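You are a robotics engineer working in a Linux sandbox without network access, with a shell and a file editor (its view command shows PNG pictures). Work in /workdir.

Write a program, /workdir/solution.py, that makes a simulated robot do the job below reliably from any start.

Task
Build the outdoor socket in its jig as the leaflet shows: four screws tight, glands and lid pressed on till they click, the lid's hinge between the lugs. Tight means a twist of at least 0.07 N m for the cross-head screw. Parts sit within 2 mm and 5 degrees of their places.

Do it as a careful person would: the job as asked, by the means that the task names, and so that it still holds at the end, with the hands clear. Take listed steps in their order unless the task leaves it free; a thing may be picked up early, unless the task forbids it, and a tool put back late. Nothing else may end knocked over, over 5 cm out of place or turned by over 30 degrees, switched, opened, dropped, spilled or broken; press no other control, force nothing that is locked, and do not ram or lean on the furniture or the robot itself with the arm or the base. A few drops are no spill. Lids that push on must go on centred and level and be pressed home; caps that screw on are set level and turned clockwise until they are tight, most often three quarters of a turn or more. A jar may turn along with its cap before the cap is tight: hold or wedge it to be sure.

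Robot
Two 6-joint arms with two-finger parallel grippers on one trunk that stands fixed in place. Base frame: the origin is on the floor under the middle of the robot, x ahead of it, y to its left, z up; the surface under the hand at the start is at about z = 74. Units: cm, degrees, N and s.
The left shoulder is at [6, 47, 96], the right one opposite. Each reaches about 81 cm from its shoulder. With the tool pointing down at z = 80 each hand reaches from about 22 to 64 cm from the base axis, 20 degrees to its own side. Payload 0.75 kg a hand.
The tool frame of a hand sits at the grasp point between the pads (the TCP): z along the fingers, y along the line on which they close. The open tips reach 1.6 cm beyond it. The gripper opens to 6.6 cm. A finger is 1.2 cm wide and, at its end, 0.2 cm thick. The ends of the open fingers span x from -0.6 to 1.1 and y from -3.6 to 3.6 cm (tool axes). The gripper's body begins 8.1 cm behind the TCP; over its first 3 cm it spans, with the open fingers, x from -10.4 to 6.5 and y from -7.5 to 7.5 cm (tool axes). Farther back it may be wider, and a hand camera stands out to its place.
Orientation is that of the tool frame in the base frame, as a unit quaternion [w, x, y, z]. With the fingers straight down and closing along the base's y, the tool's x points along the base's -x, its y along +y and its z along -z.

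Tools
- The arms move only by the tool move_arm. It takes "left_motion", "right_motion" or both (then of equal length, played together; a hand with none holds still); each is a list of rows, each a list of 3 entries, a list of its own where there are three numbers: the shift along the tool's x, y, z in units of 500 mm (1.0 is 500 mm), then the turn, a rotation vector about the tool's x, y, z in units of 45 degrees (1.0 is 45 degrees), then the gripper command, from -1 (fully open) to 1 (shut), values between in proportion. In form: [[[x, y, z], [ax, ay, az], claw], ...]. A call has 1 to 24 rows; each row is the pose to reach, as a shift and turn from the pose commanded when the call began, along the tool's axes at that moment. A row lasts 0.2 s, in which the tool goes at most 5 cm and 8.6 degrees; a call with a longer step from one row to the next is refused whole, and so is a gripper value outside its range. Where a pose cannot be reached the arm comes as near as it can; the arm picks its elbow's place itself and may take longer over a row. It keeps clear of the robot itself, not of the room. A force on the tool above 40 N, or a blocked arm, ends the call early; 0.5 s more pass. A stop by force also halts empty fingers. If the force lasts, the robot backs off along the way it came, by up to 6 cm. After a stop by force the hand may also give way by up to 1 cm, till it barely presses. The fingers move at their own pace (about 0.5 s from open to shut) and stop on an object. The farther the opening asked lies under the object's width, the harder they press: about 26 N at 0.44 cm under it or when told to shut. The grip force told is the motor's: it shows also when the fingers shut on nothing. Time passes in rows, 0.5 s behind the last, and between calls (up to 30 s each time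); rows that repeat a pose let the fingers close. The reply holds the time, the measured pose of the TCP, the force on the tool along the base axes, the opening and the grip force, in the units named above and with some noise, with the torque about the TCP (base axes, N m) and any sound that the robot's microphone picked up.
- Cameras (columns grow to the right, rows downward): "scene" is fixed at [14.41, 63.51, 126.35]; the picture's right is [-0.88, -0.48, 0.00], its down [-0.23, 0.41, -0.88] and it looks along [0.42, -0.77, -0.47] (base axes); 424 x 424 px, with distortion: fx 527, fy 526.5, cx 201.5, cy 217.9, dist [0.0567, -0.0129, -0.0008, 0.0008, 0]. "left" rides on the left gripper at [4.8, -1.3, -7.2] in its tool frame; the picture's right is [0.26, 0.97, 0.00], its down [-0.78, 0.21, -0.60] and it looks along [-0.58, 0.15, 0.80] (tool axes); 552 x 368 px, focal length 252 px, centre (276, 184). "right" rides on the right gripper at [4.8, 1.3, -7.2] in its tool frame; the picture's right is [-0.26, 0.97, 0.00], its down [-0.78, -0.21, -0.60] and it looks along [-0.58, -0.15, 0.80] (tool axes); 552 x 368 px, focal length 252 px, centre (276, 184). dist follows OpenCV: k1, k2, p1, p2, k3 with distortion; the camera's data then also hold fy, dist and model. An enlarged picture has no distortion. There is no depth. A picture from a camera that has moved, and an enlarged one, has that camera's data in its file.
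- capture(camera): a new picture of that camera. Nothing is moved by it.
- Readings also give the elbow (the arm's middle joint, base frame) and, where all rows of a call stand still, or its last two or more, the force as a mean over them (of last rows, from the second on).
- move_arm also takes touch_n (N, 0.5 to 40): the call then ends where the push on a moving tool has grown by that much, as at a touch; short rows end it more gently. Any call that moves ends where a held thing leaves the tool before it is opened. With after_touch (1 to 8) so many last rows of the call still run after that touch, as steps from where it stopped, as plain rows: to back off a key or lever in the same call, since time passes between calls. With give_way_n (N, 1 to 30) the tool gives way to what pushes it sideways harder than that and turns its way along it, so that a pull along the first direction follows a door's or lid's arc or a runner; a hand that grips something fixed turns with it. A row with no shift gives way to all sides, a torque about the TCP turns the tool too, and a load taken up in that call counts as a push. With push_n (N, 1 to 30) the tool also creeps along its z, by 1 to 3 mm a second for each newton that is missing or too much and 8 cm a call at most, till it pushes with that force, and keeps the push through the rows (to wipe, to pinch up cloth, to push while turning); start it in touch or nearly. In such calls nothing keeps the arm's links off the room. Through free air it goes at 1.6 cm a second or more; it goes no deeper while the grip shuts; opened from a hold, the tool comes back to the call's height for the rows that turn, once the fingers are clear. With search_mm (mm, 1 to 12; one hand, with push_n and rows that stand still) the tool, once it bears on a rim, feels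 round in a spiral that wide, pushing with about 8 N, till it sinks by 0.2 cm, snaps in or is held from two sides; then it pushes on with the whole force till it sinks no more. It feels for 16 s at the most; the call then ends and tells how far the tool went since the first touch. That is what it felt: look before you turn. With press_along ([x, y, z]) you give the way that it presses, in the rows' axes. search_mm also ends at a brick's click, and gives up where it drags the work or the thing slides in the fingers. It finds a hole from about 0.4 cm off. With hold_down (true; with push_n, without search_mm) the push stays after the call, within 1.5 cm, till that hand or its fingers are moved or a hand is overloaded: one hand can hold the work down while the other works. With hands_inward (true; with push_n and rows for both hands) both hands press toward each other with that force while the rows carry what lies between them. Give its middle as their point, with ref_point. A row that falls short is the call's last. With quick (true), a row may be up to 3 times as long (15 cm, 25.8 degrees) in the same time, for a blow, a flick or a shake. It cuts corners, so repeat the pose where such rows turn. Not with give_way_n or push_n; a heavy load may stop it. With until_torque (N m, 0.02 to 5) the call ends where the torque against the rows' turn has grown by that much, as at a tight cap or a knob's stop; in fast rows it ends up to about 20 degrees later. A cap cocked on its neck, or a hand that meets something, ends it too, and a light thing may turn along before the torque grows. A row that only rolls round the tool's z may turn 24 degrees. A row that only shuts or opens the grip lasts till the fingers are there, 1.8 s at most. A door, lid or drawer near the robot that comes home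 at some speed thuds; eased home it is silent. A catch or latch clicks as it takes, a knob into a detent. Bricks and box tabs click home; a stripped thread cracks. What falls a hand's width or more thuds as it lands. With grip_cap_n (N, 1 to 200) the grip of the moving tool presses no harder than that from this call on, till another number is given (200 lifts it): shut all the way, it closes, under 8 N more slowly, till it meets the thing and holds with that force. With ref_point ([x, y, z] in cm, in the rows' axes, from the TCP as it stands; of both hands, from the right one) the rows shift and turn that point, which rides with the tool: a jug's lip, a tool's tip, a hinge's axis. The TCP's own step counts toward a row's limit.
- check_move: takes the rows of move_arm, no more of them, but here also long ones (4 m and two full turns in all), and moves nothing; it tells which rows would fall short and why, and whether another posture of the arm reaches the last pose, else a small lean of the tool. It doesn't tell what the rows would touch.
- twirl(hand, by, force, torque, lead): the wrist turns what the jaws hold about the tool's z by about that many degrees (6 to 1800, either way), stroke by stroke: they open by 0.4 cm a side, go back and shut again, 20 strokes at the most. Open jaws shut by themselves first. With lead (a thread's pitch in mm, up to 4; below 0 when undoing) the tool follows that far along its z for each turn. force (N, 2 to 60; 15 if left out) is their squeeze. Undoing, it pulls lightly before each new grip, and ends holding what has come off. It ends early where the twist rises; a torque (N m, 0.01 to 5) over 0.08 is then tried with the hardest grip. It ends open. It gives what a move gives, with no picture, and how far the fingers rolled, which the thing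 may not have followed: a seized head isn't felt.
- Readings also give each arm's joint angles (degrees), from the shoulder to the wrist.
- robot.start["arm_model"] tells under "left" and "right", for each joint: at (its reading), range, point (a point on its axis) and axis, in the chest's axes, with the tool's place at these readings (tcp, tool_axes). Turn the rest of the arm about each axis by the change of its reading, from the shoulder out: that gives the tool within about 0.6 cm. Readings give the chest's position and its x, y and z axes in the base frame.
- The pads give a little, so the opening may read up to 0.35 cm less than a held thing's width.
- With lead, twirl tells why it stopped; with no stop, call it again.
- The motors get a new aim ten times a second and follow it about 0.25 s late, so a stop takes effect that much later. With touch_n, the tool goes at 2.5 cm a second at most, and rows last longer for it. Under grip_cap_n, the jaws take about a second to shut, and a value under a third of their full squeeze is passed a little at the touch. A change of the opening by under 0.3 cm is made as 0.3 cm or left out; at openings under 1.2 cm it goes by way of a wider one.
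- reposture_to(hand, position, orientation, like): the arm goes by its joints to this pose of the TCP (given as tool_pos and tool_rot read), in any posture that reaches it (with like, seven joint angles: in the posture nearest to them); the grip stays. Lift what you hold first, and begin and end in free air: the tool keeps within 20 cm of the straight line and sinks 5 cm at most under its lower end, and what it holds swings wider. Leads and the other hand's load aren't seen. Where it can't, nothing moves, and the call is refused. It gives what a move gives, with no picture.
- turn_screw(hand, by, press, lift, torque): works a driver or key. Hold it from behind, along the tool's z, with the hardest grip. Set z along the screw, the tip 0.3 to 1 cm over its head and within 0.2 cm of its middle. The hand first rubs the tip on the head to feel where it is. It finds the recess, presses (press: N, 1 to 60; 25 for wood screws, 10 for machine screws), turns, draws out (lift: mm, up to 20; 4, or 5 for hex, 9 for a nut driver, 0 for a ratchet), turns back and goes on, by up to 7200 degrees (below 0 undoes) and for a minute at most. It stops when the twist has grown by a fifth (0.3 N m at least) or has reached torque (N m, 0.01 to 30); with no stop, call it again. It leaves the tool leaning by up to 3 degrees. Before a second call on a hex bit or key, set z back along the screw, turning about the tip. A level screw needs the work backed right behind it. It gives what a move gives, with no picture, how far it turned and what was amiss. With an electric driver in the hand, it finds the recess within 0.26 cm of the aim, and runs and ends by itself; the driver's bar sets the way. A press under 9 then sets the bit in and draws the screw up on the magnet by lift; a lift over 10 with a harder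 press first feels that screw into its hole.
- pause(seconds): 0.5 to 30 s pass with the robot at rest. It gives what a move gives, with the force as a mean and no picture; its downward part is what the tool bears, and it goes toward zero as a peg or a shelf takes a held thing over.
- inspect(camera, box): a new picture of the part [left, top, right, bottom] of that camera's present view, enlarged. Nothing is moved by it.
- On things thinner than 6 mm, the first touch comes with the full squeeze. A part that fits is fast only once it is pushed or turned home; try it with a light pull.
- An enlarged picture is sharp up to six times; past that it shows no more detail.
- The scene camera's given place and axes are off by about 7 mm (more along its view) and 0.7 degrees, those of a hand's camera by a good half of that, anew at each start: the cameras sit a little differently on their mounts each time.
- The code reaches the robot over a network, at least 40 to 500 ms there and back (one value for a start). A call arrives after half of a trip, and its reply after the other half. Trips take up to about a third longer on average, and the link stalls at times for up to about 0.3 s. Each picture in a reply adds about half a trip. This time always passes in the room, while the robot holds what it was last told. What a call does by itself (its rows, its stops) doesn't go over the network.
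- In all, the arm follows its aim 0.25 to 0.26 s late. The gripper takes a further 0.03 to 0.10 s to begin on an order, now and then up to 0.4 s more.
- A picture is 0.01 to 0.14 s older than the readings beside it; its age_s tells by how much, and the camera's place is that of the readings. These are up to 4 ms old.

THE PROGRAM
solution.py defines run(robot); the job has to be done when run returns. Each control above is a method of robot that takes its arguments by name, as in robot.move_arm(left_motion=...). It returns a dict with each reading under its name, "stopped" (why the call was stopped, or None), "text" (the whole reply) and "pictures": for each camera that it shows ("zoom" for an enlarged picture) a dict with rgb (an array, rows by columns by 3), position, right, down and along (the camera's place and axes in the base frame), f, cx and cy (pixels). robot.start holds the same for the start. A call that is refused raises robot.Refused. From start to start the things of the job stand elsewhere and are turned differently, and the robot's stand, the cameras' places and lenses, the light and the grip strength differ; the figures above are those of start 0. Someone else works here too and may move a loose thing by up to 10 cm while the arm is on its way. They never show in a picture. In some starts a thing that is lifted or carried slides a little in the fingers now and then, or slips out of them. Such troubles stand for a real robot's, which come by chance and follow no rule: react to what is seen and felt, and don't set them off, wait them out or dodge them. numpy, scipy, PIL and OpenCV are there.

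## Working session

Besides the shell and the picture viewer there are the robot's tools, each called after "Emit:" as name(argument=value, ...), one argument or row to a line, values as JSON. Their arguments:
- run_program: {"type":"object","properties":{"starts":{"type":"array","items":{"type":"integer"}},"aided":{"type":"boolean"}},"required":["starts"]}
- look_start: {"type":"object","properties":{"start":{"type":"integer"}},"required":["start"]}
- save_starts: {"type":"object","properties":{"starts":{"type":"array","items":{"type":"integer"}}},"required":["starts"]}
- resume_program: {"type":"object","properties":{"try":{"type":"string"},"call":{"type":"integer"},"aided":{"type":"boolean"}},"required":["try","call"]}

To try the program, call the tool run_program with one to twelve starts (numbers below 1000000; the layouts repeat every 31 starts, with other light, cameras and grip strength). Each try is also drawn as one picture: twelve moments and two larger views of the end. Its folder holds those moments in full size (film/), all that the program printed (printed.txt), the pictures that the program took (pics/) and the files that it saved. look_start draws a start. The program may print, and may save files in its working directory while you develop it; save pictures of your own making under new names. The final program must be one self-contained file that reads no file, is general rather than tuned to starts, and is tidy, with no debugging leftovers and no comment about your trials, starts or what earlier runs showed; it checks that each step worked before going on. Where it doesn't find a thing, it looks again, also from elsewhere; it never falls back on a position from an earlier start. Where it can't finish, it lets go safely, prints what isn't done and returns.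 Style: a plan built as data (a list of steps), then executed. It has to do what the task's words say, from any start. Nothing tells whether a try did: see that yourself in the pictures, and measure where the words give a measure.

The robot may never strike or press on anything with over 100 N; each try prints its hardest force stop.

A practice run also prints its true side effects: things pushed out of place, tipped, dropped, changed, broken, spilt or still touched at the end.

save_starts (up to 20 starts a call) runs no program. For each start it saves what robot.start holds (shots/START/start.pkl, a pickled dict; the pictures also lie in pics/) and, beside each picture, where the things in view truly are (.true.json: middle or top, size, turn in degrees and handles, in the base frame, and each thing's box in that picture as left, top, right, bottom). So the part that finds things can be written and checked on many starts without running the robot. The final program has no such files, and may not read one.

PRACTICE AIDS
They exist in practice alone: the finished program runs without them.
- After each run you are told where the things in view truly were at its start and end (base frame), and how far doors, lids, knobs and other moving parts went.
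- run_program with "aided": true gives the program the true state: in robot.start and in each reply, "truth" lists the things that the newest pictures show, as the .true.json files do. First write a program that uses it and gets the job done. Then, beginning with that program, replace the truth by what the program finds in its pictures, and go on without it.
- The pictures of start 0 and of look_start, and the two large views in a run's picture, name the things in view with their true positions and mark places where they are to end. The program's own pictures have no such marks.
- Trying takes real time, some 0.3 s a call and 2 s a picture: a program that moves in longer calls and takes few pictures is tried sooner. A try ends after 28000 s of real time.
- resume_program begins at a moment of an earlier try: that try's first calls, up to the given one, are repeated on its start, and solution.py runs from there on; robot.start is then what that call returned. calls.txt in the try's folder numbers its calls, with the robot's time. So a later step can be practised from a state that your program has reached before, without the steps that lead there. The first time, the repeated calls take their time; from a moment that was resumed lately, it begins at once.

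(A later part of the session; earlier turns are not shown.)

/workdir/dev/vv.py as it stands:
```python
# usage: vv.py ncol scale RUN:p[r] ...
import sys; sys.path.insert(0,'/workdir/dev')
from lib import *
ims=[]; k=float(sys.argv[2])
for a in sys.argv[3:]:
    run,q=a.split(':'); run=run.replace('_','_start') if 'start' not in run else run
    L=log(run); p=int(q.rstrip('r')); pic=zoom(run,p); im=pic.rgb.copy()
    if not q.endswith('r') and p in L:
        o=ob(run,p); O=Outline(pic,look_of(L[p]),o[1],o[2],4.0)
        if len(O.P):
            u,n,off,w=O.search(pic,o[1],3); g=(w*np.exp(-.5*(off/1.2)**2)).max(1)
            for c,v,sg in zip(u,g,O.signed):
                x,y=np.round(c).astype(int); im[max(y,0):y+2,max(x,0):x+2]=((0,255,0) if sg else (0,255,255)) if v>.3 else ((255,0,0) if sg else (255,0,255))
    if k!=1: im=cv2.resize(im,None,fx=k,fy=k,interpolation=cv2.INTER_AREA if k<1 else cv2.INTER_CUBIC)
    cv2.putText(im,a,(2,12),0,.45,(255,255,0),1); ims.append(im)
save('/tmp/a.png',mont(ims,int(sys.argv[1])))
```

```bash
cd /workdir; cat dev/stress.py dev/tail.py dev/full.py dev/sh.sh dev/mk.py; cat dev/lib.py | head -120
```

```text
# drops parts on purpose, to try the recovery.  Header: SEED, MOST, ODDS, LATE (share of drops that come over the seat), UPTO, CAP
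class Capped(Exception): pass
def experiment(b):
    import time,traceback,collections
    rng=np.random.default_rng(int(abs(b.robot.start['left_wrist_force'][0])*1000+b.robot.start['left_tool_pos'][0]*100+b.robot.start['right_tool_pos'][2]*1e4)+SEED)
    drops=collections.Counter(); _send=Arm.send; _pick=Hands.pick; _bring=Job.bring; began=[0]
    kind=lambda part: part.name.split()[-1] if 'screw' not in part.name else 'screw'
    def pick(self,arm,part,grip):
        arm.fuse=None
        r=_pick(self,arm,part,grip)
        if r and drops[part.name]<MOST and rng.random()<ODDS.get(kind(part),0):
            arm.fuse=int(rng.integers(0,22))
        return r
    def drop(self,aims,k,**o):
        part,claw,self.fuse=self.held,self.claw,None; drops[part.name]+=1
        _send(self,aims[:k+1],0)
        self.held=None; self.claw=float(np.clip(1-2*(self.width+0.7)/OPEN,-1,1))
        print('DROP',part.name,(self.T@self.grip)[:3,3])
        _send(self,aims[k:k+4],1); self.claw=claw; _send(self,[self.aim],3)
        part.T=self.T@self.grip; part.lose(True); raise Slipped('dropped '+part.name)
    def bring(self,part):
        arm,grip,seat=r=_bring(self,part)
        if drops[part.name]<MOST and rng.random()<LATE.get(kind(part),0):
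            d=SPREAD.get(kind(part),3); T=pose(np.r_[rng.uniform(-d,d,2),rng.uniform(1.5,4)])@arm.T@arm.grip@turned(rng.uniform(-1,1,3)*(10,10,20))@inv(arm.grip)
            if arm.solve(T,arm.q) is not None: arm.go(T,rest=2)
            drop(arm,[arm.aim]*4,0)
        return r
    def send(self,aims,rest=1,**o):
        if b.robot.n-began[0]>CAP: raise Capped()
        if self.held and self.held is not b.driver and getattr(self,'fuse',None) is not None and len(aims)>1:
            if self.fuse<len(aims): drop(self,aims,self.fuse)
            self.fuse-=len(aims)
        return _send(self,aims,rest,**o)
    Arm.send=send; Hands.pick=pick; Job.bring=bring
    for k,(task,step,*args) in enumerate(make_plan(b)):
        if k<(b.extra or 0) or 13<=k<=17 or k>UPTO: continue
        b.extra=k; mark(b,'s%d'%k); print('STEP',k,task); t0=time.process_time(); began[0]=b.robot.n
        for attempt in range(7):
            try: step(*args); break
            except (Trouble,b.robot.Refused) as e: print('TROUBLE in' if 'dropped' not in str(e) else 'trouble in',k,task,':',e)
            except Capped: print('TROUBLE: capped in',k); return
            if time.process_time()-t0>CAP*1.5: print('TROUBLE: slow in',k); return
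        else: print('TROUBLE: gave up; drops',sum(drops.values())); return
        print('CPU %.0f'%(time.process_time()-t0))
    print('ALL DONE; drops',sum(drops.values()))

# ================================================================ DEV
import pickle, base64, zlib
np.set_printoptions(suppress=True, linewidth=200, precision=2)
import builtins
_out = open('dev.txt', 'w')
def print(*a, **k):
    builtins.print(*a, **k, file=_out, flush=True)
    if str(a[0]).startswith(('TROUBLE', 'ALL DONE', 'CRASH')): builtins.print(*a)
class Counted:
    def __init__(s, robot, n=0):
        s._r, s.n, s.pics, s.truth, s.clock = robot, n, 0, None, 0
        s.start = robot.start
    def __getattr__(s, k):
        f = getattr(s._r, k)
        if k == 'Refused': return f
        def g(**a):
            s.n += 1
            r = f(**a)
            if k == 'inspect': s.pics += 1
            s.truth = r.get('truth', s.truth); s.clock = r.get('clock', s.clock)
            if k == 'check_move' and 'short' in r['text']: print('  [%d] CHECK' % s.n, r['text'][:400])
            if 'out of reach' in r['text']: print('  [%d] SHORT' % s.n, [l for l in r['text'].split('\n') if 'out of reach' in l])
            if r.get('stopped'): print('  [%d] STOPPED' % s.n, r['stopped'])
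            for l in r['text'].split('\n'):
                if any(w in l.lower() for w in ('sound', 'snap', 'click', 'thud', 'crack', 'heard', 'microphone')): print('  [%d] ' % s.n, l[:200])
            return r
        return g
LOG = []
_match = Eyes.match
def _m(self, arm, pic, thing, guesses, reach, prior):
    fit = _match(self, arm, pic, thing, guesses, reach, prior)
    if pic.f > arm.lens.f * 1.001 or len(guesses) < 4:
        W = arm.T @ arm.camera @ fit.T; g = min(guesses, key=lambda g: norm(rotvec(inv(g) @ W)))
        print('  [%d p%d] %s sees %s %.2f n%d reach %.1f d' % (self.robot.n, self.robot.pics, arm.side[0], thing.name, fit.score, fit.count, reach), (W - g)[:3, 3], rotvec(W @ inv(g)).round(1))
        names = {id(t.shape): t.name for t in self.things}
        LOG.append(dict(n=self.robot.n, p=self.robot.pics, side=arm.side, name=thing.name, holds=[(h.name, T) for h, T in thing.holds], T=fit.T, score=fit.score, guesses=guesses, reach=reach, prior=prior,
                        others=[(names.get(id(s), round(arm.width, 2)), T) for s, T in self.around(arm, thing, guesses[0])],
                        cam=arm.T @ arm.camera, camera=arm.camera, q=arm.q, truth=self.robot.truth, errors=arm.errors.copy(), P=arm.covariance, info=fit.info, count=fit.count, evidence=fit.evidence))
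    return fit
Eyes.match = _m
def traced(cls, name, show):
    f = getattr(cls, name)
    def g(self, *a, **k):
        r = f(self, *a, **k); print('[%d] %s' % (self.robot.n, name), show(self, r, *a, **k)); return r
    setattr(cls, name, g)
traced(Driving, 'clearing', lambda s, r, a, p: (p.T[:3, 3], r))
traced(Hands, 'plan', lambda s, r, p, *a: r and (p.name, a, r[0].side, r[1].lean, apply(r[1].T, TIP), 'F' if r[1].flipped else 'n', r[2][:2, 3], round(yaw_of(r[2])), (r[2] @ r[1].T)[:3, 2], r[3]))
traced(Hands, 'pick', lambda s, r, arm, p, g: (r, arm.width, None if not r else untwist(g.T @ arm.grip)))
traced(Arm, 'jaws', lambda s, r, o, *a: (o, s.width))
traced(Arm, 'settle', lambda s, r, T, *a, **k: (s.off(T), rotvec(s.T @ inv(T))))
SET = []
_follow = Arm.follow
def _f(self, path, learn=0.6, rest=1, **o):
    sag, q0 = self.sag.copy(), self.q
    r = _follow(self, path, learn, rest, **o)
    if learn != 0.6: SET.append(dict(n=self.robot.n, side=self.side, path=path[-5:], q0=q0, q=self.q, sag=sag, way=self.way, off=self.off(self.tool(path[-1])), held=self.held and self.held.name))
    return r
Arm.follow = _f
def dump(b):
    idx = lambda t: None if t is None else b.things.index(t)
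    return dict(n=b.robot.n, pics=b.robot.pics, start={k: v for k, v in b.robot.start.items()},
                arms=[{k: (idx(v) if k == 'held' else v) for k, v in a.__dict__.items() if k not in ('robot', 'lens')} for a in b.arms],
                things=[dict({k: v for k, v in t.__dict__.items() if k in ('T', 'fixed', 'height', 'done', 'fallen', 'last_seen', 'askew', 'losses')}, holds=[(idx(h), T) for h, T in t.holds]) for t in b.things],
                extra=getattr(b, 'extra', None), at_block=getattr(b, 'at_block', None))
def mark(b, name):
    d = dump(b); st = d['start'] = {k: v for k, v in d['start'].items() if k != 'truth'}
    st['pictures'] = {k: {kk: (vv[:1, :1] * 0 if kk == 'rgb' else vv) for kk, vv in v.items()} for k, v in st['pictures'].items()}
    pickle.dump(d, open('at_%s.pkl' % name, 'wb')); print('MARK', name, 'call', b.robot.n, 'clock', b.robot.clock)
def begin(cls, robot, state):
    if state is None:
        b = cls(Counted(robot)); b.extra = None; return b
    d = pickle.loads(zlib.decompress(base64.b64decode(state)))
    r = Counted(robot, d['n']); r.start = d['start']
    for v in r.start['pictures'].values(): v['rgb'] = np.zeros((368, 552, 3), np.uint8)
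    b = cls(r); b.extra = d['extra']; b.at_block = d.get('at_block')
    for a, s in zip(b.arms, d['arms']):
        a.__dict__.update(s); a.held = None if s['held'] is None else b.things[s['held']]
    for t, s in zip(b.things, d['things']):
        t.__dict__.update(s); t.hold([(b.things[i], T) for i, T in s['holds']])
    return b
def tru(b, name):
    for t in b.robot.truth or []:
        if name in t['name']: print('  TRUTH', t['name'], t['centre'], 'yaw', wrap(t.get('yaw', 0) + 90), 'tilt', t.get('tilt'))
def run(robot):
    b = begin(Job, robot, STATE)
    try: experiment(b)
    except Trouble as e: print('TROUBLE', e)
    except Exception:
        import traceback; print('CRASH', traceback.format_exc()[-700:])
    finally:
        pickle.dump(LOG, open('log.pkl', 'wb')); pickle.dump(SET, open('set.pkl', 'wb')); mark(b, 'end'); print(('.' * 99 + '\n') * 0, end='')
def again(f, *a, n=3):
    for k in range(n):
        try: return f(*a)
        except Slipped as e: print('SLIP', e)
    raise Trouble('slips')
def near_truth(b, name, p):
    c=[t for t in b.robot.truth or [] if name in t['name']]
    if c:
        t=min(c,key=lambda x:norm(np.subtract(x['centre'][:2],p[:2]))); print('  TRUTH', t['name'], t.get('pivot',t['centre']), 'yaw', t.get('yaw',t.get('now')), 'tilt', t.get('tilt'), t.get('foot_top_z','')); return t
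def experiment(b):
    import time,traceback
    for k,(task,step,*args) in enumerate(make_plan(b)):
        if k<(b.extra or 0): continue
        b.extra=k; mark(b,'s%d'%k); print('STEP',k,task); t0=time.process_time()
        for attempt in range(7):
            try: step(*args); break
            except (Trouble,b.robot.Refused) as e: print('TROUBLE in',k,task,':',e)
        else: b.give_up(); return
        print('CPU %.0f'%(time.process_time()-t0))
    print('ALL DONE')
#!/bin/bash
# sh.sh run from_step [to_step]
awk "/^STEP $2 /,/^STEP ${3:-$(($2+1))} /" runs/$1/dev.txt | grep -v 'chi\|jaws\|doubt\|settle\|feel\|MARK\|wriggle\|sees jig' | cut -c1-${W:-210}
# usage: mk.py experiment.py [RUN_START mark]
import sys,glob,base64,zlib,pickle
s=''.join(open(f).read() for f in sorted(glob.glob('/workdir/src/[1-8]*.py')))+open('/workdir/dev/tail.py').read()+open(sys.argv[1]).read()
st=None
if len(sys.argv)>2:
    f=sorted(glob.glob('/workdir/runs/%s*/at_%s.pkl'%(sys.argv[2],sys.argv[3])),key=len)[0]; raw=open(f,'rb').read(); st=base64.b64encode(zlib.compress(raw)).decode(); print(f,'call',pickle.loads(raw)['n'])
open('/workdir/solution.py','w').write(s+'\nSTATE=%r\n'%st)
compile(open('/workdir/solution.py').read(),'s','exec')
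import glob,sys
sys.path.insert(0,'/workdir/dev')
from u import save,mont,load,truth
import pickle,json,time
import os
for _f in sorted(glob.glob('/workdir/src/*.py')):
    if os.path.basename(_f)<os.environ.get('UPTO','89'): exec(compile(open(_f).read(),_f,'exec'))
np.set_printoptions(suppress=True,linewidth=200,precision=3)
def picfile(run,i):
    f=glob.glob(f'/workdir/runs/{run:03d}_*/pics/{i:03d}_*.png')[0]
    d=json.load(open(f[:-3]+'json')); d['rgb']=cv2.imread(f)[...,::-1].copy(); return Picture(d)
def draw(pic,items,k=2,crop=True,gain=1.0):
    im=cv2.resize(np.clip(pic.rgb*float(gain),0,255).astype(np.uint8),None,fx=k,fy=k,interpolation=cv2.INTER_CUBIC); us=[]
    for i,(sh,T) in enumerate(items):
        o=Outline(pic,sh,T,[x for j,x in enumerate(items) if j!=i],3.0)
        if not len(o.P): continue
        u,n,off,w=o.search(pic,T,3); g=(w*np.exp(-.5*(off/1.)**2)).max(1)
        if i==0: us=u
        for p,q,sg in zip(u,g,o.signed):
            c=((0,255,0) if sg else (0,255,255)) if q>.3 else ((255,0,0) if sg else (255,0,255))
            x,y=np.round((p+.5)*k-.5).astype(int); im[max(y,0):y+2,max(x,0):x+2]=c
    if crop and len(us):
        a=np.maximum((us.min(0)-15)*k,0).astype(int); b=((us.max(0)+15)*k).astype(int); im=im[a[1]:b[1],a[0]:b[0]]
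    return im
def tune(make,par,free,obs,iters=6,widths=(3,1.5,1),step=0.01,verbose=True,prior=None):
    "obs: list of [pic,T,others]; refines poses and the shape's parameters together"
    for it in range(iters):
        wd=widths[min(it*len(widths)//iters,len(widths)-1)]
        sh=make(**par); H=np.eye(len(free))/0.3**2; b=np.zeros(len(free))
        shp=[make(**{**par,k:par[k]+step}) for k in free]; sc=[]
        from scipy.spatial import cKDTree
        for ob in obs:
            pic=ob[0]; f=refine(pic,sh,ob[1],ob[2],widths=(wd,),prior=prior); ob[1]=T=f.T; sc.append(f.score)
            o=Outline(pic,sh,T,ob[2],2.0); u,n,off,w=o.search(pic,T,int(2.5*wd+2))
            near=w*np.exp(-.5*(off/wd)**2); tot=near.sum(1); r=(near*off).sum(1)/np.maximum(tot,1e-9); W=tot/(tot+.25)
            J=o.slopes(pic,T,np.zeros(3)); K=[]
            for s2 in shp:
                o2=Outline(pic,s2,T,ob[2],2.0); u2,n2=o2.project(pic,T)
                dd,ii=cKDTree(np.c_[u2,n2*6]).query(np.c_[u,n*6])
                K.append(np.where(dd<2.5,np.sum((u2[ii]-u)*unit(n+n2[ii]),1)/step,0))
            K=np.array(K).T; A=(J.T*W)@J+(np.eye(6)*1e-3 if prior is None else prior); B=(J.T*W)@K; Ai=inv(A)
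            H+=(K.T*W)@K-B.T@Ai@B; b+=(K.T*W)@r-B.T@Ai@((J.T*W)@r)
        d=np.linalg.solve(H,b)
        for k,x in zip(free,d): par[k]+=float(np.clip(x,-.15,.15))
    if verbose: print({k:round(v,3) for k,v in par.items()},'\n sd',np.sqrt(np.diag(inv(H))),'\n scores',np.round(sc,2))
    return par
def rectify(pic,T,o,a,b,ra,rb,ppc=40,gain=1.,grid=1.):
    "plane o+a*s+b*t in the frame T (camera frame); s to the right, t upward"
    s=np.arange(ra[0],ra[1],1/ppc); t=np.arange(rb[1],rb[0],-1/ppc); S,Tt=np.meshgrid(s,t)
    u=pic.pixels(apply(T,np.array(o)+S[...,None]*np.array(a)+Tt[...,None]*np.array(b))).astype(np.float32)
    im=np.clip(cv2.remap(pic.rgb,u[...,0],u[...,1],cv2.INTER_CUBIC)*float(gain),0,255).astype(np.uint8)
    for x in np.arange(np.ceil(ra[0]/grid)*grid,ra[1],grid):
        i=int(round((x-ra[0])*ppc)); im[::4,min(i,im.shape[1]-1)]=(255,0,0) if abs(x)<1e-6 else (0,255,0); cv2.putText(im,f'{x:g}',(i+1,10),0,.35,(255,255,0))
    for y in np.arange(np.ceil(rb[0]/grid)*grid,rb[1],grid):
        j=int(round((rb[1]-y)*ppc)); im[min(j,im.shape[0]-1),::4]=(255,0,0) if abs(y)<1e-6 else (0,255,0); cv2.putText(im,f'{y:g}',(0,j-1),0,.35,(255,255,0))
    return im
def rundir(run): return sorted(glob.glob(f'/workdir/runs/{run}*'),key=len)[0]
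def zoom(run,p):
    f=[f for f in sorted(glob.glob(rundir(run)+'/pics/*_zoom.png'),key=lambda f:int(f.split('/')[-1].split('_')[0])) if '/000_' not in f]
    n=pickle.load(open(rundir(run)+'/at_end.pkl','rb')).get('pics') or max(log(run))
    f=f[len(f)-n+p-1]
    d=json.load(open(f[:-3]+'json')); d['rgb']=cv2.imread(f)[...,::-1].copy(); return Picture(d)
SH={'jig':'JIG','stand':'STAND','electric driver':'DRIVER','box':'BOX','insert':'INSERT','lid':'LID','gasket':'GASKET','terminal strip':'STRIP','right gland':'GLAND','left gland':'GLAND','tool block':'BLOCK','hole in the tool block':'BORE','gasket rest':'REST'}
def shape_of(n): return make_fingers(n) if not isinstance(n,str) else SCREW_HOLE if n=='screw hole' else SCREW if 'screw' in n else globals()[SH[n]]
def log(run): return {e['p']:e for e in pickle.load(open(rundir(run)+'/log.pkl','rb'))}
def ob(run,p):
    e=log(run)[p]; return [zoom(run,p),e['T'],[(shape_of(n),T) for n,T in e['others']]]
class Rb: pass
def bench(run,markname='end',cls=None):
    d=pickle.load(open(rundir(run)+'/at_%s.pkl'%markname,'rb')); r=Rb(); r.start=d['start']; r.n=0
    for v in r.start['pictures'].values(): v['rgb']=np.zeros((368,552,3),np.uint8)
    b=(cls or Job)(r)
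    for a,s in zip(b.arms,d['arms']):
        a.__dict__.update(s); a.held=None if s['held'] is None else b.things[s['held']]
    for t,s in zip(b.things,d['things']):
        t.__dict__.update(s); t.hold([(b.things[i],T) for i,T in s['holds']])
    return b
def stand_at(b,e):
    arm=getattr(b,e['side']); arm.errors,arm.covariance,arm.q,arm.camera=e['errors'].copy(),e['P'],e['q'],e['camera']
    arm.reading=arm.links(arm.q)[0]; return arm

def look_of(e):
    sh=shape_of(e['name']); H=e.get('holds',[])
    return Shape(sh.solids+[s.moved(T) for n,T in H for s in shape_of(n).solids],sh.marks+[s.moved(T) for n,T in H for s in shape_of(n).marks])
def why(b,part,poses,seated,arms=None,show=25):
    rows=[]
    for arm in arms or b.arms:
      for T in poses:
        for g in part.grips:
            drop,lift,op=(g.drop,part.lift,g.loose) if seated else (0,3.,g.opening)
            q=arm.solve(T@pose(Z*drop)@g.T,np.array([0,0,0,0,60,0]),spare=2)
            if q is None: continue
            ab=arm.solve(T@pose(Z*lift)@g.T,q,spare=2)
            B=b.balls(arm,q,op,False); gaps={t.name:round(float(b.room(B,[t],False)),2) for t in b.placed(part)}; gaps['table']=round(float(b.room(B,[],False)),2)
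            k=min(gaps,key=gaps.get)
            if gaps[k]>=gaps['table']: k='table/back'
            rows.append((min(gaps.values()),arm.side[0],g.lean,'F' if g.flipped else 'n',(T@g.T)[:3,2].round(2),(T@g.T)[:3,1].round(2),k,q.round(0),None if ab is None else round(np.abs(ab-q).max())))
    for r in sorted(rows,key=lambda r:-r[0])[:show]: print(*r)
```

```bash
cd /workdir; cp -r src /tmp/src_ctx17a; W=190 dev/sh.sh 064_start151 4 | grep -v "line up\|electric\|tool block" | head -70; cat runs/064_start151/*.json 2>/dev/null | head -5; ls runs/064_start151
```

```text
STEP 4 lay the terminal strip into its pocket
[95] plan None
[95] plan None
[95] plan None
[95] plan None
[110] clearing (array([ 63.14, -10.36,  73.98]), array([58.74,  6.06, 74.68]))
  [114 p37] r sees terminal strip 0.98 n348 reach 1.5 d [-0.42  0.36  0.1 ] [-0.3  0.3  0.1]
  [120 p38] r sees terminal strip 0.99 n253 reach 2.5 d [-0.85 -0.08 -0.05] [ 0.7 -0.1 -0.6]
  [124 p40] r sees terminal strip 1.00 n365 reach 1.5 d [-0.03 -0.05  0.02] [-0.3  0.3  0.1]
  [130 p41] r sees terminal strip 1.00 n248 reach 2.5 d [-0.71 -1.17 -0.01] [-0.4 -0.7 -3.3]
  [137 p43] r sees terminal strip 1.00 n123 reach 1.5 d [ 0.03 -0.21  0.01] [-0.9 -0.4 -0.4]
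  [143 p44] r sees terminal strip 0.99 n198 reach 2.5 d [-1.3  -1.07  0.03] [0.9 0.7 3.6]
  [147 p46] r sees terminal strip 1.00 n17 reach 1.5 d [-0.05 -0.04 -0.01] [ 0.1 -0.   0.1]
TROUBLE in 4 lay the terminal strip into its pocket : the terminal strip does not show
  [154 p49] l sees terminal strip 0.99 n327 reach 1.6 d [-0.07  0.31 -0.01] [-0.   0.3  3.5]
  [154 p49] l sees terminal strip 0.75 n234 reach 1.6 d [ 0.09  0.29 -0.25] [-1.6 -3.6  3.2]
  [154 p49] l sees terminal strip 0.70 n115 reach 1.6 d [-0.45 -0.27 -0.05] [-7.3 -3.6 -3.1]
  [154 p49] l sees terminal strip 0.98 n171 reach 1.6 d [-0.06  0.3  -0.04] [0.3 0.4 3.5]
[191] plan None
[191] plan None
[191] plan None
[191] plan None
TROUBLE in 4 lay the terminal strip into its pocket : there is no room to move the terminal strip to
  [213 p61] l sees terminal strip 0.98 n323 reach 1.6 d [-0.07 -0.17 -0.03] [0.  0.4 3.5]
  [213 p61] l sees terminal strip 0.75 n231 reach 1.6 d [ 0.1  -0.19 -0.26] [-1.2 -4.2  3.3]
  [213 p61] l sees terminal strip 0.49 n132 reach 1.6 d [-0.71 -0.37  0.53] [-0.4  1.9 -2.8]
  [213 p61] l sees terminal strip 0.98 n169 reach 1.6 d [-0.05 -0.18 -0.07] [0.3 0.5 3.5]
[248] plan None
[248] plan None
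[248] plan None
[248] plan None
TROUBLE in 4 lay the terminal strip into its pocket : there is no room to move the terminal strip to
  [269 p73] l sees terminal strip 0.98 n328 reach 1.6 d [-0.06  0.31 -0.  ] [-0.   0.3  3.4]
  [269 p73] l sees terminal strip 0.75 n235 reach 1.6 d [ 0.1   0.29 -0.25] [-1.2 -3.2  3.3]
  [269 p73] l sees terminal strip 0.71 n116 reach 1.6 d [-0.46 -0.12  0.14] [-7.9 -3.7 -3.3]
  [269 p73] l sees terminal strip 0.98 n172 reach 1.6 d [-0.04  0.29 -0.05] [0.5 0.6 3.5]
[302] plan None
[302] plan None
[302] plan None
[302] plan None
TROUBLE in 4 lay the terminal strip into its pocket : there is no room to move the terminal strip to
  [322 p85] l sees terminal strip 0.98 n326 reach 1.6 d [-0.06  0.31 -0.01] [0.  0.3 3.5]
  [322 p85] l sees terminal strip 0.75 n234 reach 1.6 d [ 0.1   0.3  -0.24] [-1.5 -3.2  3.3]
  [322 p85] l sees terminal strip 0.69 n115 reach 1.6 d [-0.44 -0.15  0.02] [-7.4 -3.7 -3.2]
  [322 p85] l sees terminal strip 0.96 n170 reach 1.6 d [-0.04  0.3  -0.06] [0.5 0.5 3.5]
[359] plan None
[359] plan None
[359] plan None
[359] plan None
TROUBLE in 4 lay the terminal strip into its pocket : there is no room to move the terminal strip to
  [379 p97] l sees terminal strip 0.98 n325 reach 1.6 d [-0.05  0.3   0.01] [-0.1  0.3  3.5]
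  [379 p97] l sees terminal strip 0.76 n233 reach 1.6 d [ 0.1   0.3  -0.16] [-2.  -3.3  3.3]
  [379 p97] l sees terminal strip 0.79 n111 reach 1.6 d [-0.3  -0.31 -0.07] [-7.1 -8.1 -2.7]
  [379 p97] l sees terminal strip 0.96 n170 reach 1.6 d [-0.03  0.3  -0.03] [0.2 0.5 3.5]
[419] plan None
[419] plan None
[419] plan None
[419] plan None
TROUBLE in 4 lay the terminal strip into its pocket : there is no room to move the terminal strip to
  [440 p111] l sees terminal strip 0.98 n325 reach 1.6 d [-0.06  0.33 -0.02] [-0.   0.4  3.5]
  [440 p111] l sees terminal strip 0.76 n232 reach 1.6 d [ 0.1   0.31 -0.28] [-1.2 -3.7  3.5]
  [440 p111] l sees terminal strip 0.67 n123 reach 1.6 d [-0.37 -0.02 -0.23] [ 0.8 -5.7 -1.7]
  [440 p111] l sees terminal strip 0.97 n170 reach 1.6 d [-0.04  0.31 -0.06] [0.5 0.6 3.5]
[480] plan None
[480] plan None
[480] plan None
[480] plan None
TROUBLE in 4 lay the terminal strip into its pocket : the driver is not where it was
TROUBLE: gave up; drops 0
at_end.pkl
at_s0.pkl
at_s1.pkl
at_s2.pkl
at_s3.pkl
at_s4.pkl
calls.txt
dev.txt
film
film.png
log.pkl
pics
printed.txt
set.pkl
solution.py
```

```bash
cd /workdir; export OMP_NUM_THREADS=1 OPENBLAS_NUM_THREADS=1; python3 dev/vv.py 3 0.9 064_151:37r 064_151:41r 064_151:46r 064_151:47r 064_151:48r 064_151:49r; cat runs/064_start151/calls.txt | sed -n 108,150p | cut -c1-150
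```

```text
108 158.4 s move_arm
109 162.2 s move_arm
110 162.2 s inspect
111 165.2 s check_move
112 169.1 s move_arm
113 169.2 s inspect
114 169.4 s inspect
115 171.2 s move_arm
116 173.6 s move_arm
117 176.9 s move_arm
118 178.2 s move_arm
119 181.0 s move_arm
120 181.1 s inspect
121 181.4 s check_move
122 183.4 s move_arm
123 183.5 s inspect
124 183.7 s inspect
125 185.1 s move_arm
126 187.7 s move_arm
127 190.9 s move_arm
128 192.3 s move_arm
129 194.7 s move_arm
130 194.7 s inspect
131 195.2 s check_move
132 199.8 s move_arm
133 204.2 s move_arm
134 208.6 s move_arm
135 212.9 s move_arm
136 213.0 s inspect
137 213.3 s inspect
138 214.8 s move_arm
139 217.4 s move_arm
140 220.6 s move_arm
141 222.0 s move_arm
142 224.4 s move_arm
143 224.4 s inspect
144 224.8 s check_move
145 226.9 s move_arm
146 227.0 s inspect
147 227.2 s inspect
148 227.6 s check_move
149 232.0 s move_arm
150 236.3 s move_arm
```

View /tmp/a.png

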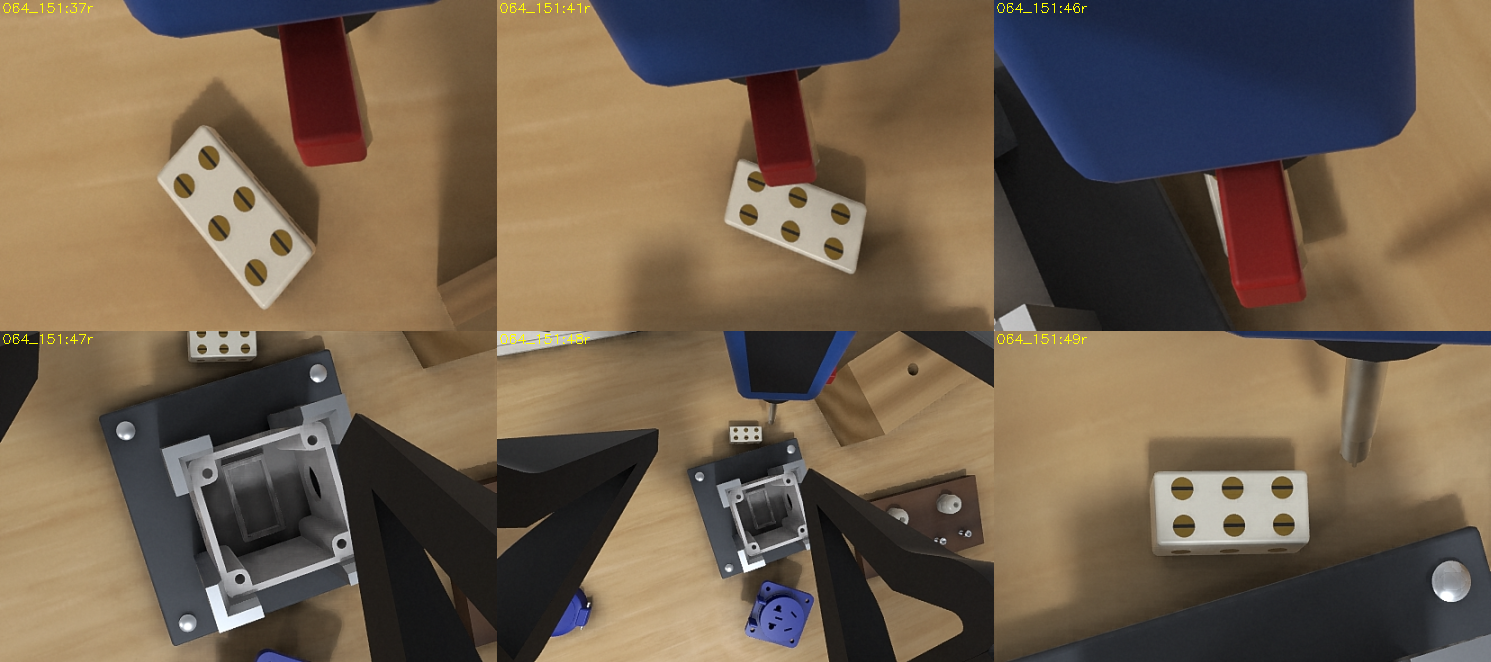

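```bash
cd /workdir; W=200 dev/sh.sh 064_start157 5 7 | grep -v "line up\|electric\|tool block\|reach 1.4" | head -120
```

```text
STEP 5 press in the right gland
[223] plan ('right gland', (False, ()), 'right', 37, array([0.02, 0.13, 0.84]), 'F', array([50.87, -8.09]), -142, array([ 0.3 ,  0.8 , -0.52]), True)
  [230 p62] r sees right gland 0.95 n314 reach 0.8 d [-0.   -0.02 -0.01] [-1.3  0.4 -0.1]
  [232 p63] r sees right gland 0.94 n383 reach 0.4 d [ 0.01 -0.01 -0.02] [-0.4  0.1 -0. ]
  [234 p64] r sees right gland 0.93 n392 reach 0.4 d [ 0.01 -0.   -0.02] [-0.4  0.2 -0. ]
  [245 p65] r sees right gland 0.82 n338 reach 0.3 d [-0.02 -0.    0.05] [0.7 1.  0.2]
[245] pick (True, 2.15, array([-0.01,  0.05, -0.03,  0.71,  1.25, -0.14]))
DROP right gland [ 54.9  -39.79  90.82]
  [249] SHORT ["right hand out of reach, approached as far as the arm can: row 2 (row 2: the arm can't take that pose from this posture; short by 2.4 cm and 6.0 degrees)"]
  [249]  heard: thud
TROUBLE in 5 press in the right gland : the right arm fell short of a pose
[250] plan ('right gland', (False, ()), 'right', 37, array([0.02, 0.13, 0.84]), 'F', array([50.87, -8.09]), -142, array([ 0.3 ,  0.8 , -0.52]), True)
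[255] pick (False, 2.83, None)
  [260 p68] r sees right gland 0.51 n228 reach 1.0 d [-0.11 -0.08 -0.3 ] [-1.9  3.7  1.7]
  [265 p70] r sees right gland 0.42 n280 reach 1.0 d [-0.04  0.08  0.22] [-0.8 -2.1 -1.5]
  [271 p73] r sees right gland 0.36 n147 reach 1.0 d [-0.81  1.5   2.09] [-0.3 -1.2  0.7]
  [276 p76] r sees right gland 0.36 n177 reach 1.0 d [-0.77  0.89  2.39] [ 0.2 -0.7 -1. ]
  [283 p79] l sees right gland 0.17 n128 reach 1.0 d [ 2.9   1.33 -4.55] [-0.2 -0.4 -3.9]
  [294 p84] l sees right gland 0.16 n177 reach 1.0 d [ 0.64  0.99 -1.24] [0.  0.2 3.6]
  [318 p94] r sees right gland 0.34 n140 reach 1.0 d [-0.33  0.26  0.8 ] [-0.3  0.4  0.5]
TROUBLE in 5 press in the right gland : could not find the right gland
[330] plan ('right gland', (False, ()), 'right', 37, array([ 0.06, -0.11,  0.84]), 'F', array([50.87, -8.09]), 0, array([ 0.3 ,  0.8 , -0.52]), True)
  [336 p102] r sees right gland 0.65 n254 reach 1.3 d [-0.21  0.11 -0.  ] [5.7 4.1 2.6]
  [338 p103] r sees right gland 0.57 n383 reach 0.4 d [ 0.01  0.02 -0.01] [ 1.6 -0.3  0.4]
  [340 p104] r sees right gland 0.60 n387 reach 0.4 d [0.02 0.01 0.03] [1.  0.7 0.1]
[349] pick (False, 3.0, None)
[349] plan ('right gland', (False, ()), 'right', 37, array([ 0.05, -0.12,  0.84]), 'F', array([50.87, -8.09]), 7, array([ 0.3 ,  0.8 , -0.52]), True)
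  [353 p105] r sees right gland 0.52 n279 reach 1.3 d [-0.04  1.77  0.01] [ 4.5 -2.8 -6.8]
  [355 p106] r sees right gland 0.48 n380 reach 0.4 d [-0.18  0.02 -0.05] [ 2.8  2.5 -0.3]
  [366 p107] r sees right gland 0.41 n332 reach 0.3 d [ 0.2   0.03 -0.01] [ 0.4 -1.5 -3.3]
  [366 p107] r sees right gland 0.36 n296 reach 0.8 d [ 0.15  0.17 -0.14] [  0.8 -12.6 -11.5]
[366] pick (True, 2.05, array([-0.01,  0.02, -0.09,  0.31,  0.27, -0.1 ]))
  [371 p108] r sees right gland 0.45 n312 reach 0.2 d [ 0.04 -0.1  -0.06] [ 0.   0.1 -0.3]
  [371 p108] r sees right gland 0.46 n344 reach 0.8 d [ 0.11 -0.15 -0.16] [-8.  -0.4 -7.7]
  [378 p110] r sees right gland 0.48 n301 reach 0.2 d [ 0.06 -0.05 -0.05] [ 0.5  0.3 -0.2]
  [378 p110] r sees right gland 0.45 n326 reach 0.8 d [ 0.19 -0.12 -0.18] [-10.4   3.6 -13.3]
  [383] STOPPED stopped in row 3 (right hand): the held thing left the tool; the commanded pose is now the measured one
TROUBLE in 5 press in the right gland : the right gland slipped out of the fingers
[396] plan ('right gland', (False, ()), 'right', 0, array([ 0.11, -0.25,  0.58]), 'n', array([32.  ,  0.14]), 0, array([-0.02, -0.03, -1.  ]), False)
  [402 p119] r sees right gland 0.77 n183 reach 1.2 d [-0.01  0.02 -0.01] [ 3.8 -5.9 -0. ]
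[402] pick (False, 3.9, None)
[402] plan ('right gland', (False, ()), 'right', 0, array([ 0.05, -0.29,  0.55]), 'F', array([31.88, -0.07]), 120, array([ 0.09, -0.08, -0.99]), False)
  [406 p120] r sees right gland 0.75 n176 reach 1.2 d [-0.03  0.   -0.03] [ 1.7 -2.5 -3. ]
  [408 p121] r sees right gland 0.78 n249 reach 0.3 d [-0.01 -0.   -0.01] [ 0.1 -0.2 -0.1]
[413] pick (True, 2.55, array([-0.  , -0.05,  0.06, -0.03, -0.01, -0.35]))
  [431 p122] r sees right gland 0.73 n278 reach 1.1 d [ 0.49 -0.29 -0.02] [-5.2 -5.6 -0.5]
[431] plan ('right gland', (False, ()), 'right', 0, array([ 0.01, -0.1 ,  0.71]), 'F', array([32.  , -0.19]), 180, array([-0.08,  0.72, -0.68]), False)
  [436 p123] r sees right gland 0.39 n314 reach 1.3 d [ 0.02 -0.05  0.16] [-4.5  0.8  3.7]
[436] pick (False, 3.53, None)
[447] plan ('right gland', (False, ()), 'right', 0, array([ 0.01, -0.1 ,  0.71]), 'F', array([29.  ,  5.81]), 180, array([-0.07,  0.72, -0.69]), False)
  [451 p130] r sees right gland 0.41 n307 reach 1.3 d [-0.03 -0.02 -0.02] [-0.3 -1.5  1.8]
[451] pick (False, 3.5, None)
[460] plan ('right gland', (False, ()), 'right', 0, array([ 0.  , -0.1 ,  0.71]), 'n', array([32.  , -0.19]), 180, array([-0.03,  0.72, -0.69]), False)
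  [464 p137] r sees right gland 0.40 n302 reach 1.3 d [-0.02  0.05 -0.05] [ 0.9  0.3 -0.6]
[464] pick (False, 3.5, None)
[473] plan ('right gland', (False, ()), 'right', 0, array([ 0.01, -0.1 ,  0.71]), 'F', array([32.1 , -0.17]), -150, array([-0.42,  0.59, -0.69]), False)
  [477 p144] r sees right gland 0.41 n302 reach 1.3 d [0.03 0.05 0.01] [-5.1 -2.2  0.5]
  [479 p145] r sees right gland 0.61 n450 reach 0.4 d [-0.08 -0.06  0.03] [ 1.  -4.8  0.1]
  [481 p146] r sees right gland 0.64 n456 reach 0.4 d [0.01 0.01 0.01] [-0.1 -0.7  0.3]
  [483 p147] r sees right gland 0.69 n457 reach 0.4 d [ 0.01 -0.01  0.01] [-0.2 -0.5  0.2]
  [489 p148] r sees right gland 0.69 n476 reach 0.3 d [0.04 0.02 0.08] [1.2 2.6 1.4]
[489] pick (True, 2.2, array([-0.04,  0.15, -0.04, -0.31,  2.99,  0.96]))
  [492 p149] r sees right gland 0.35 n500 reach 0.2 d [ 0.03 -0.11  0.06] [-3.9 -2.1  0.4]
  [492 p149] r sees right gland 0.40 n552 reach 0.8 d [-0.12  0.1   0.06] [ -7.1  -2.  -10.8]
  [507 p150] r sees right gland 0.48 n331 reach 1.1 d [-0.28 -0.4   0.17] [-6.1 -1.6 -1.8]
[516] plan ('right gland', (False, ()), 'left', 44, array([ 0.03, -0.13,  0.6 ]), 'F', array([29., -6.]), -45, array([-0.35, -0.6 , -0.72]), False)
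  [523 p157] l sees right gland 0.60 n238 reach 1.8 d [ 0.15 -0.07  0.27] [ 2.7 -5.   0.7]
  [525 p158] l sees right gland 0.57 n349 reach 0.8 d [ 0.   -0.05 -0.03] [ 2.  -4.4 -0.1]
  [527 p159] l sees right gland 0.62 n354 reach 0.7 d [-0.04  0.01 -0.  ] [ 3.4 -5.9 -0. ]
  [529 p160] l sees right gland 0.63 n363 reach 0.7 d [ 0.03  0.01 -0.02] [ 2.5 -4.9 -0. ]
  [535 p161] l sees right gland 0.52 n304 reach 0.3 d [ 0.08 -0.11  0.15] [ 1.4 -4.7 -0.1]
  [535 p161] l sees right gland 0.57 n306 reach 0.8 d [ 0.09 -0.1   0.15] [  5.7 -12.6   0.8]
[535] pick (True, 2.19, array([ 0.02, -0.07, -0.01,  0.3 , -0.31, -0.47]))
  [539 p162] l sees right gland 0.55 n303 reach 0.2 d [0.09 0.16 0.01] [ 0.9 -0.5 -0.6]
  [539 p162] l sees right gland 0.67 n307 reach 0.8 d [0.07 0.16 0.  ] [  1.5   0.8 -18.9]
[549] plan ('right gland', (False, ()), 'right', 37, array([-0.13,  0.02,  0.84]), 'F', array([50.87, -8.09]), 128, array([ 0.3 ,  0.8 , -0.52]), True)
  [555 p164] r sees right gland 0.80 n252 reach 1.3 d [-0.01  0.11 -0.03] [-0.9 -1.   0.9]
  [557 p165] r sees right gland 0.78 n389 reach 0.4 d [-0.    0.   -0.02] [-0.4 -0.4  0.1]
  [565 p166] r sees right gland 0.51 n331 reach 0.3 d [-0.04  0.07  0.04] [ 1.5 -0.1  0.3]
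  [565 p166] r sees right gland 0.57 n311 reach 0.8 d [-0.27  0.26 -0.82] [ 7.6  3.  -1.1]
[565] pick (True, 2.15, array([ 0.05, -0.01, -0.03, -0.05, -0.02, -0.16]))
  [570 p167] r sees right gland 0.41 n317 reach 0.2 d [ 0.03 -0.01 -0.04] [ 0.  -0.3  0.9]
  [570 p167] r sees right gland 0.43 n317 reach 0.8 d [ 0.02  0.   -0.04] [ 0.3 -3.2  1.7]
  [574 p169] r sees right gland 0.53 n315 reach 0.2 d [ 0.03 -0.   -0.04] [ 0.5 -0.4  0.9]
  [574 p169] r sees right gland 0.55 n318 reach 0.8 d [ 0.02  0.   -0.04] [ 0.6 -5.3  2.2]
   press 10 [0.12 0.07 0.17] [ 2.8 -9.  -2.8]
   press 14 [0.18 0.11 0.19] [  4.4 -12.9  -3.2]
   press 18 [0.24 0.18 0.27] [  3.  -16.1  -2.2]
  [587] STOPPED stopped in row 6 (right hand): the arm was blocked (hand on something outside); the commanded pose is now the measured one
   press 22 [0.27 0.2  0.3 ] [  5.  -18.4  -5.1]
  [588] STOPPED stopped in row 6 (right hand): the arm was blocked (hand on something outside); the commanded pose is now the measured one
   press 26 [0.27 0.2  0.32] [  5.9 -20.4  -5.4]
TROUBLE in 5 press in the right gland : the right gland did not click
  [593] STOPPED stopped in row 9 (right hand): the held thing left the tool; the commanded pose is now the measured one
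TROUBLE in 5 press in the right gland : the right gland slipped out of the fingers
[610] plan ('right gland', (False, ()), 'right', 44, array([ 0.  , -0.13,  0.84]), 'F', array([50.87, -8.09]), 45, array([ 0.49,  0.72, -0.49]), True)
  [614 p183] r sees right gland 0.63 n278 reach 1.3 d [-0.09 -0.06  0.06] [-1.2 -0.  -0.2]
TROUBLE: capped in 5
```

```bash
cd /workdir; W=200 dev/sh.sh 064_start149 5 7 | grep -v "line up\|electric\|tool block\|reach 1.4" | head -70
```

```text
STEP 5 press in the right gland
[346] plan ('right gland', (False, ()), 'right', 37, array([-0.03,  0.13,  0.84]), 'F', array([54.97, -7.22]), -172, array([ 0.23,  0.8 , -0.56]), True)
  [353 p82] r sees right gland 0.95 n280 reach 0.8 d [0.05 0.02 0.04] [-1.1  0.1 -0.2]
  [355 p83] r sees right gland 0.94 n387 reach 0.4 d [-0.07 -0.04 -0.07] [-0.1  0.2 -0. ]
  [357 p84] r sees right gland 0.95 n370 reach 0.4 d [ 0.    0.02 -0.  ] [-0.4  0.  -0. ]
  [363 p85] r sees right gland 0.89 n306 reach 0.3 d [-0.02 -0.01  0.01] [-0.1  0.9  0.5]
[363] pick (True, 2.12, array([-0.03,  0.07, -0.  , -0.34,  0.73,  0.45]))
DROP right gland [ 46.45 -22.41  85.77]
  [366]  heard: thud
trouble in 5 press in the right gland : dropped right gland
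[373] plan ('right gland', (False, ()), 'right', 52, array([0.01, 0.4 , 0.75]), 'n', array([29.  ,  8.81]), 0, array([ 0.01,  0.6 , -0.8 ]), False)
  [377 p88] r sees right gland 0.77 n247 reach 1.3 d [-0.03  0.01 -0.14] [-0.7 -1.  -0.3]
  [379 p89] r sees right gland 0.43 n276 reach 0.4 d [-0.01 -0.01  0.  ] [ 1.7 -0.5 -0. ]
[379] pick (False, 3.5, None)
[379] plan ('right gland', (False, ()), 'right', 52, array([0.  , 0.4 , 0.76]), 'n', array([29.  ,  8.81]), 0, array([ 0.  ,  0.61, -0.79]), False)
  [383 p90] r sees right gland 0.74 n232 reach 1.3 d [-0.05  0.01  0.02] [-0.1 -0.   1.1]
  [385 p91] r sees right gland 0.43 n273 reach 0.4 d [ 0.05  0.03 -0.02] [ 2.8  0.1 -0.1]
[385] pick (False, 3.5, None)
[385] plan ('right gland', (False, ()), 'right', 52, array([0.  , 0.4 , 0.76]), 'n', array([29.  ,  8.81]), 0, array([ 0.  ,  0.61, -0.79]), False)
  [389 p92] r sees right gland 0.77 n255 reach 1.3 d [ 0.05  0.01 -0.02] [ 0.1 -0.1 -0.7]
  [391 p93] r sees right gland 0.48 n274 reach 0.4 d [0.01 0.02 0.02] [ 5.2  1.4 -0.1]
[391] pick (False, 3.5, None)
[391] plan ('right gland', (False, ()), 'right', 52, array([0.  , 0.4 , 0.76]), 'n', array([29.  ,  8.81]), 0, array([ 0.  ,  0.61, -0.79]), False)
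  [395 p94] r sees right gland 0.71 n220 reach 1.3 d [ 0.01  0.01 -0.01] [-0.1  0.1  0.3]
  [397 p95] r sees right gland 0.50 n272 reach 0.4 d [-0.02 -0.01  0.01] [ 2.  -0.   0.1]
[397] pick (False, 3.5, None)
[397] plan ('right gland', (False, ()), 'right', 52, array([0.  , 0.4 , 0.76]), 'n', array([29.  ,  8.81]), 0, array([ 0.  ,  0.61, -0.79]), False)
  [401 p96] r sees right gland 0.69 n214 reach 1.3 d [-0.06  0.   -0.01] [ 0.1 -0.  -0.2]
  [403 p97] r sees right gland 0.41 n271 reach 0.4 d [ 0.05 -0.04  0.01] [ 1.8 -0.1 -0. ]
[403] pick (False, 3.5, None)
[403] plan ('right gland', (False, ()), 'right', 52, array([0.  , 0.4 , 0.76]), 'n', array([29.  ,  8.81]), 0, array([ 0.  ,  0.61, -0.79]), False)
  [407 p98] r sees right gland 0.75 n251 reach 1.3 d [ 0.03 -0.04  0.02] [-0.1  0.   2.4]
  [409 p99] r sees right gland 0.43 n271 reach 0.4 d [ 0.03 -0.01  0.02] [ 5.1  0.7 -0.1]
[409] pick (False, 3.5, None)
[409] plan ('right gland', (False, ()), 'right', 52, array([0.  , 0.4 , 0.76]), 'n', array([29.  ,  8.81]), 0, array([ 0.  ,  0.61, -0.79]), False)
  [413 p100] r sees right gland 0.78 n253 reach 1.3 d [ 0.02  0.03 -0.  ] [ 0.2 -0.1 -2.3]
  [415 p101] r sees right gland 0.52 n271 reach 0.4 d [ 0.    0.05 -0.  ] [ 2.9  0.8 -0.2]
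[415] pick (False, 3.5, None)
[415] plan ('right gland', (False, ()), 'right', 52, array([0.  , 0.4 , 0.76]), 'n', array([29.  ,  8.81]), 0, array([ 0.  ,  0.61, -0.79]), False)
  [419 p102] r sees right gland 0.74 n253 reach 1.3 d [ 0.03  0.04 -0.01] [-0.1 -0.  -3. ]
  [421 p103] r sees right gland 0.49 n272 reach 0.4 d [-0.01 -0.02  0.01] [2.5 0.7 0.1]
[421] pick (False, 3.5, None)
[421] plan ('right gland', (False, ()), 'right', 52, array([0.  , 0.4 , 0.76]), 'n', array([29.  ,  8.81]), 0, array([ 0.  ,  0.61, -0.79]), False)
  [425 p104] r sees right gland 0.70 n248 reach 1.3 d [ 0.01 -0.06  0.  ] [-0.1  0.  -1. ]
  [427 p105] r sees right gland 0.47 n271 reach 0.4 d [-0.03  0.04  0.02] [2.8 0.5 0.1]
[427] pick (False, 3.5, None)
[427] plan ('right gland', (False, ()), 'right', 52, array([0.  , 0.4 , 0.76]), 'n', array([29.  ,  8.81]), 0, array([ 0.  ,  0.61, -0.79]), False)
  [431 p106] r sees right gland 0.64 n196 reach 1.3 d [-0.03  0.03  0.  ] [ 0.5  0.1 -2. ]
  [433 p107] r sees right gland 0.46 n273 reach 0.4 d [-0.02 -0.    0.02] [ 2.7  0.5 -0.1]
[433] pick (False, 3.5, None)
[433] plan ('right gland', (False, ()), 'right', 52, array([0.  , 0.4 , 0.75]), 'n', array([29.  ,  8.81]), 0, array([ 0.  ,  0.61, -0.79]), False)
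  [437 p108] r sees right gland 0.75 n231 reach 1.3 d [-0.   -0.01  0.02] [-0.4  0.1  0.7]
  [439 p109] r sees right gland 0.43 n270 reach 0.4 d [-0.01 -0.03 -0.01] [ 1.9 -0.1  0.1]
[439] pick (False, 3.5, None)
[439] plan ('right gland', (False, ()), 'right', 52, array([0.  , 0.4 , 0.76]), 'n', array([29.  ,  8.81]), 0, array([ 0.  ,  0.61, -0.79]), False)
  [443 p110] r sees right gland 0.75 n250 reach 1.3 d [-0.03 -0.01  0.  ] [0.  0.1 0.5]
  [445 p111] r sees right gland 0.46 n270 reach 0.4 d [ 0.01  0.06 -0.01] [ 3.5  0.3 -0.1]
[445] pick (False, 3.5, None)
[445] plan ('right gland', (False, ()), 'right', 52, array([0.  , 0.4 , 0.76]), 'n', array([29.  ,  8.81]), 0, array([ 0.  ,  0.61, -0.79]), False)
  [449 p112] r sees right gland 0.77 n249 reach 1.3 d [ 0.03  0.02 -0.  ] [ 0.  -0.1  1.1]
  [451 p113] r sees right gland 0.45 n271 reach 0.4 d [-0.03 -0.02 -0.02] [ 1.8 -0.4  0.1]
[451] pick (False, 3.5, None)
[451] plan ('right gland', (False, ()), 'right', 52, array([0.  , 0.4 , 0.76]), 'n', array([29.  ,  8.81]), 0, array([ 0.  ,  0.61, -0.79]), False)
  [455 p114] r sees right gland 0.76 n249 reach 1.3 d [-0.03 -0.04 -0.02] [-0.  -0.2 -0.6]
  [457 p115] r sees right gland 0.48 n267 reach 0.4 d [0.02 0.03 0.02] [ 3.2  0.6 -0.1]
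[457] pick (False, 3.5, None)
TROUBLE in 5 press in the right gland : could not get hold of the right gland
[457] plan ('right gland', (False, ()), 'right', 52, array([-0.  ,  0.4 ,  0.76]), 'n', array([29.  ,  8.81]), 0, array([-0.  ,  0.61, -0.79]), False)
  [461 p116] r sees right gland 0.73 n222 reach 1.3 d [ 0.03  0.01 -0.01] [ 0.  -0.1  1.7]
  [463 p117] r sees right gland 0.40 n273 reach 0.4 d [-0.03 -0.    0.01] [1.6 0.1 0. ]
```

```bash
cd /workdir; export OMP_NUM_THREADS=1 OPENBLAS_NUM_THREADS=1; python3 dev/vv.py 4 0.7 064_149:88 064_149:89 064_149:89r 064_149:91r 064_157:102 064_157:103 064_157:103r 064_157:107r 064_157:123 064_157:165 064_157:166 064_157:169
```

```text
(no output)
```

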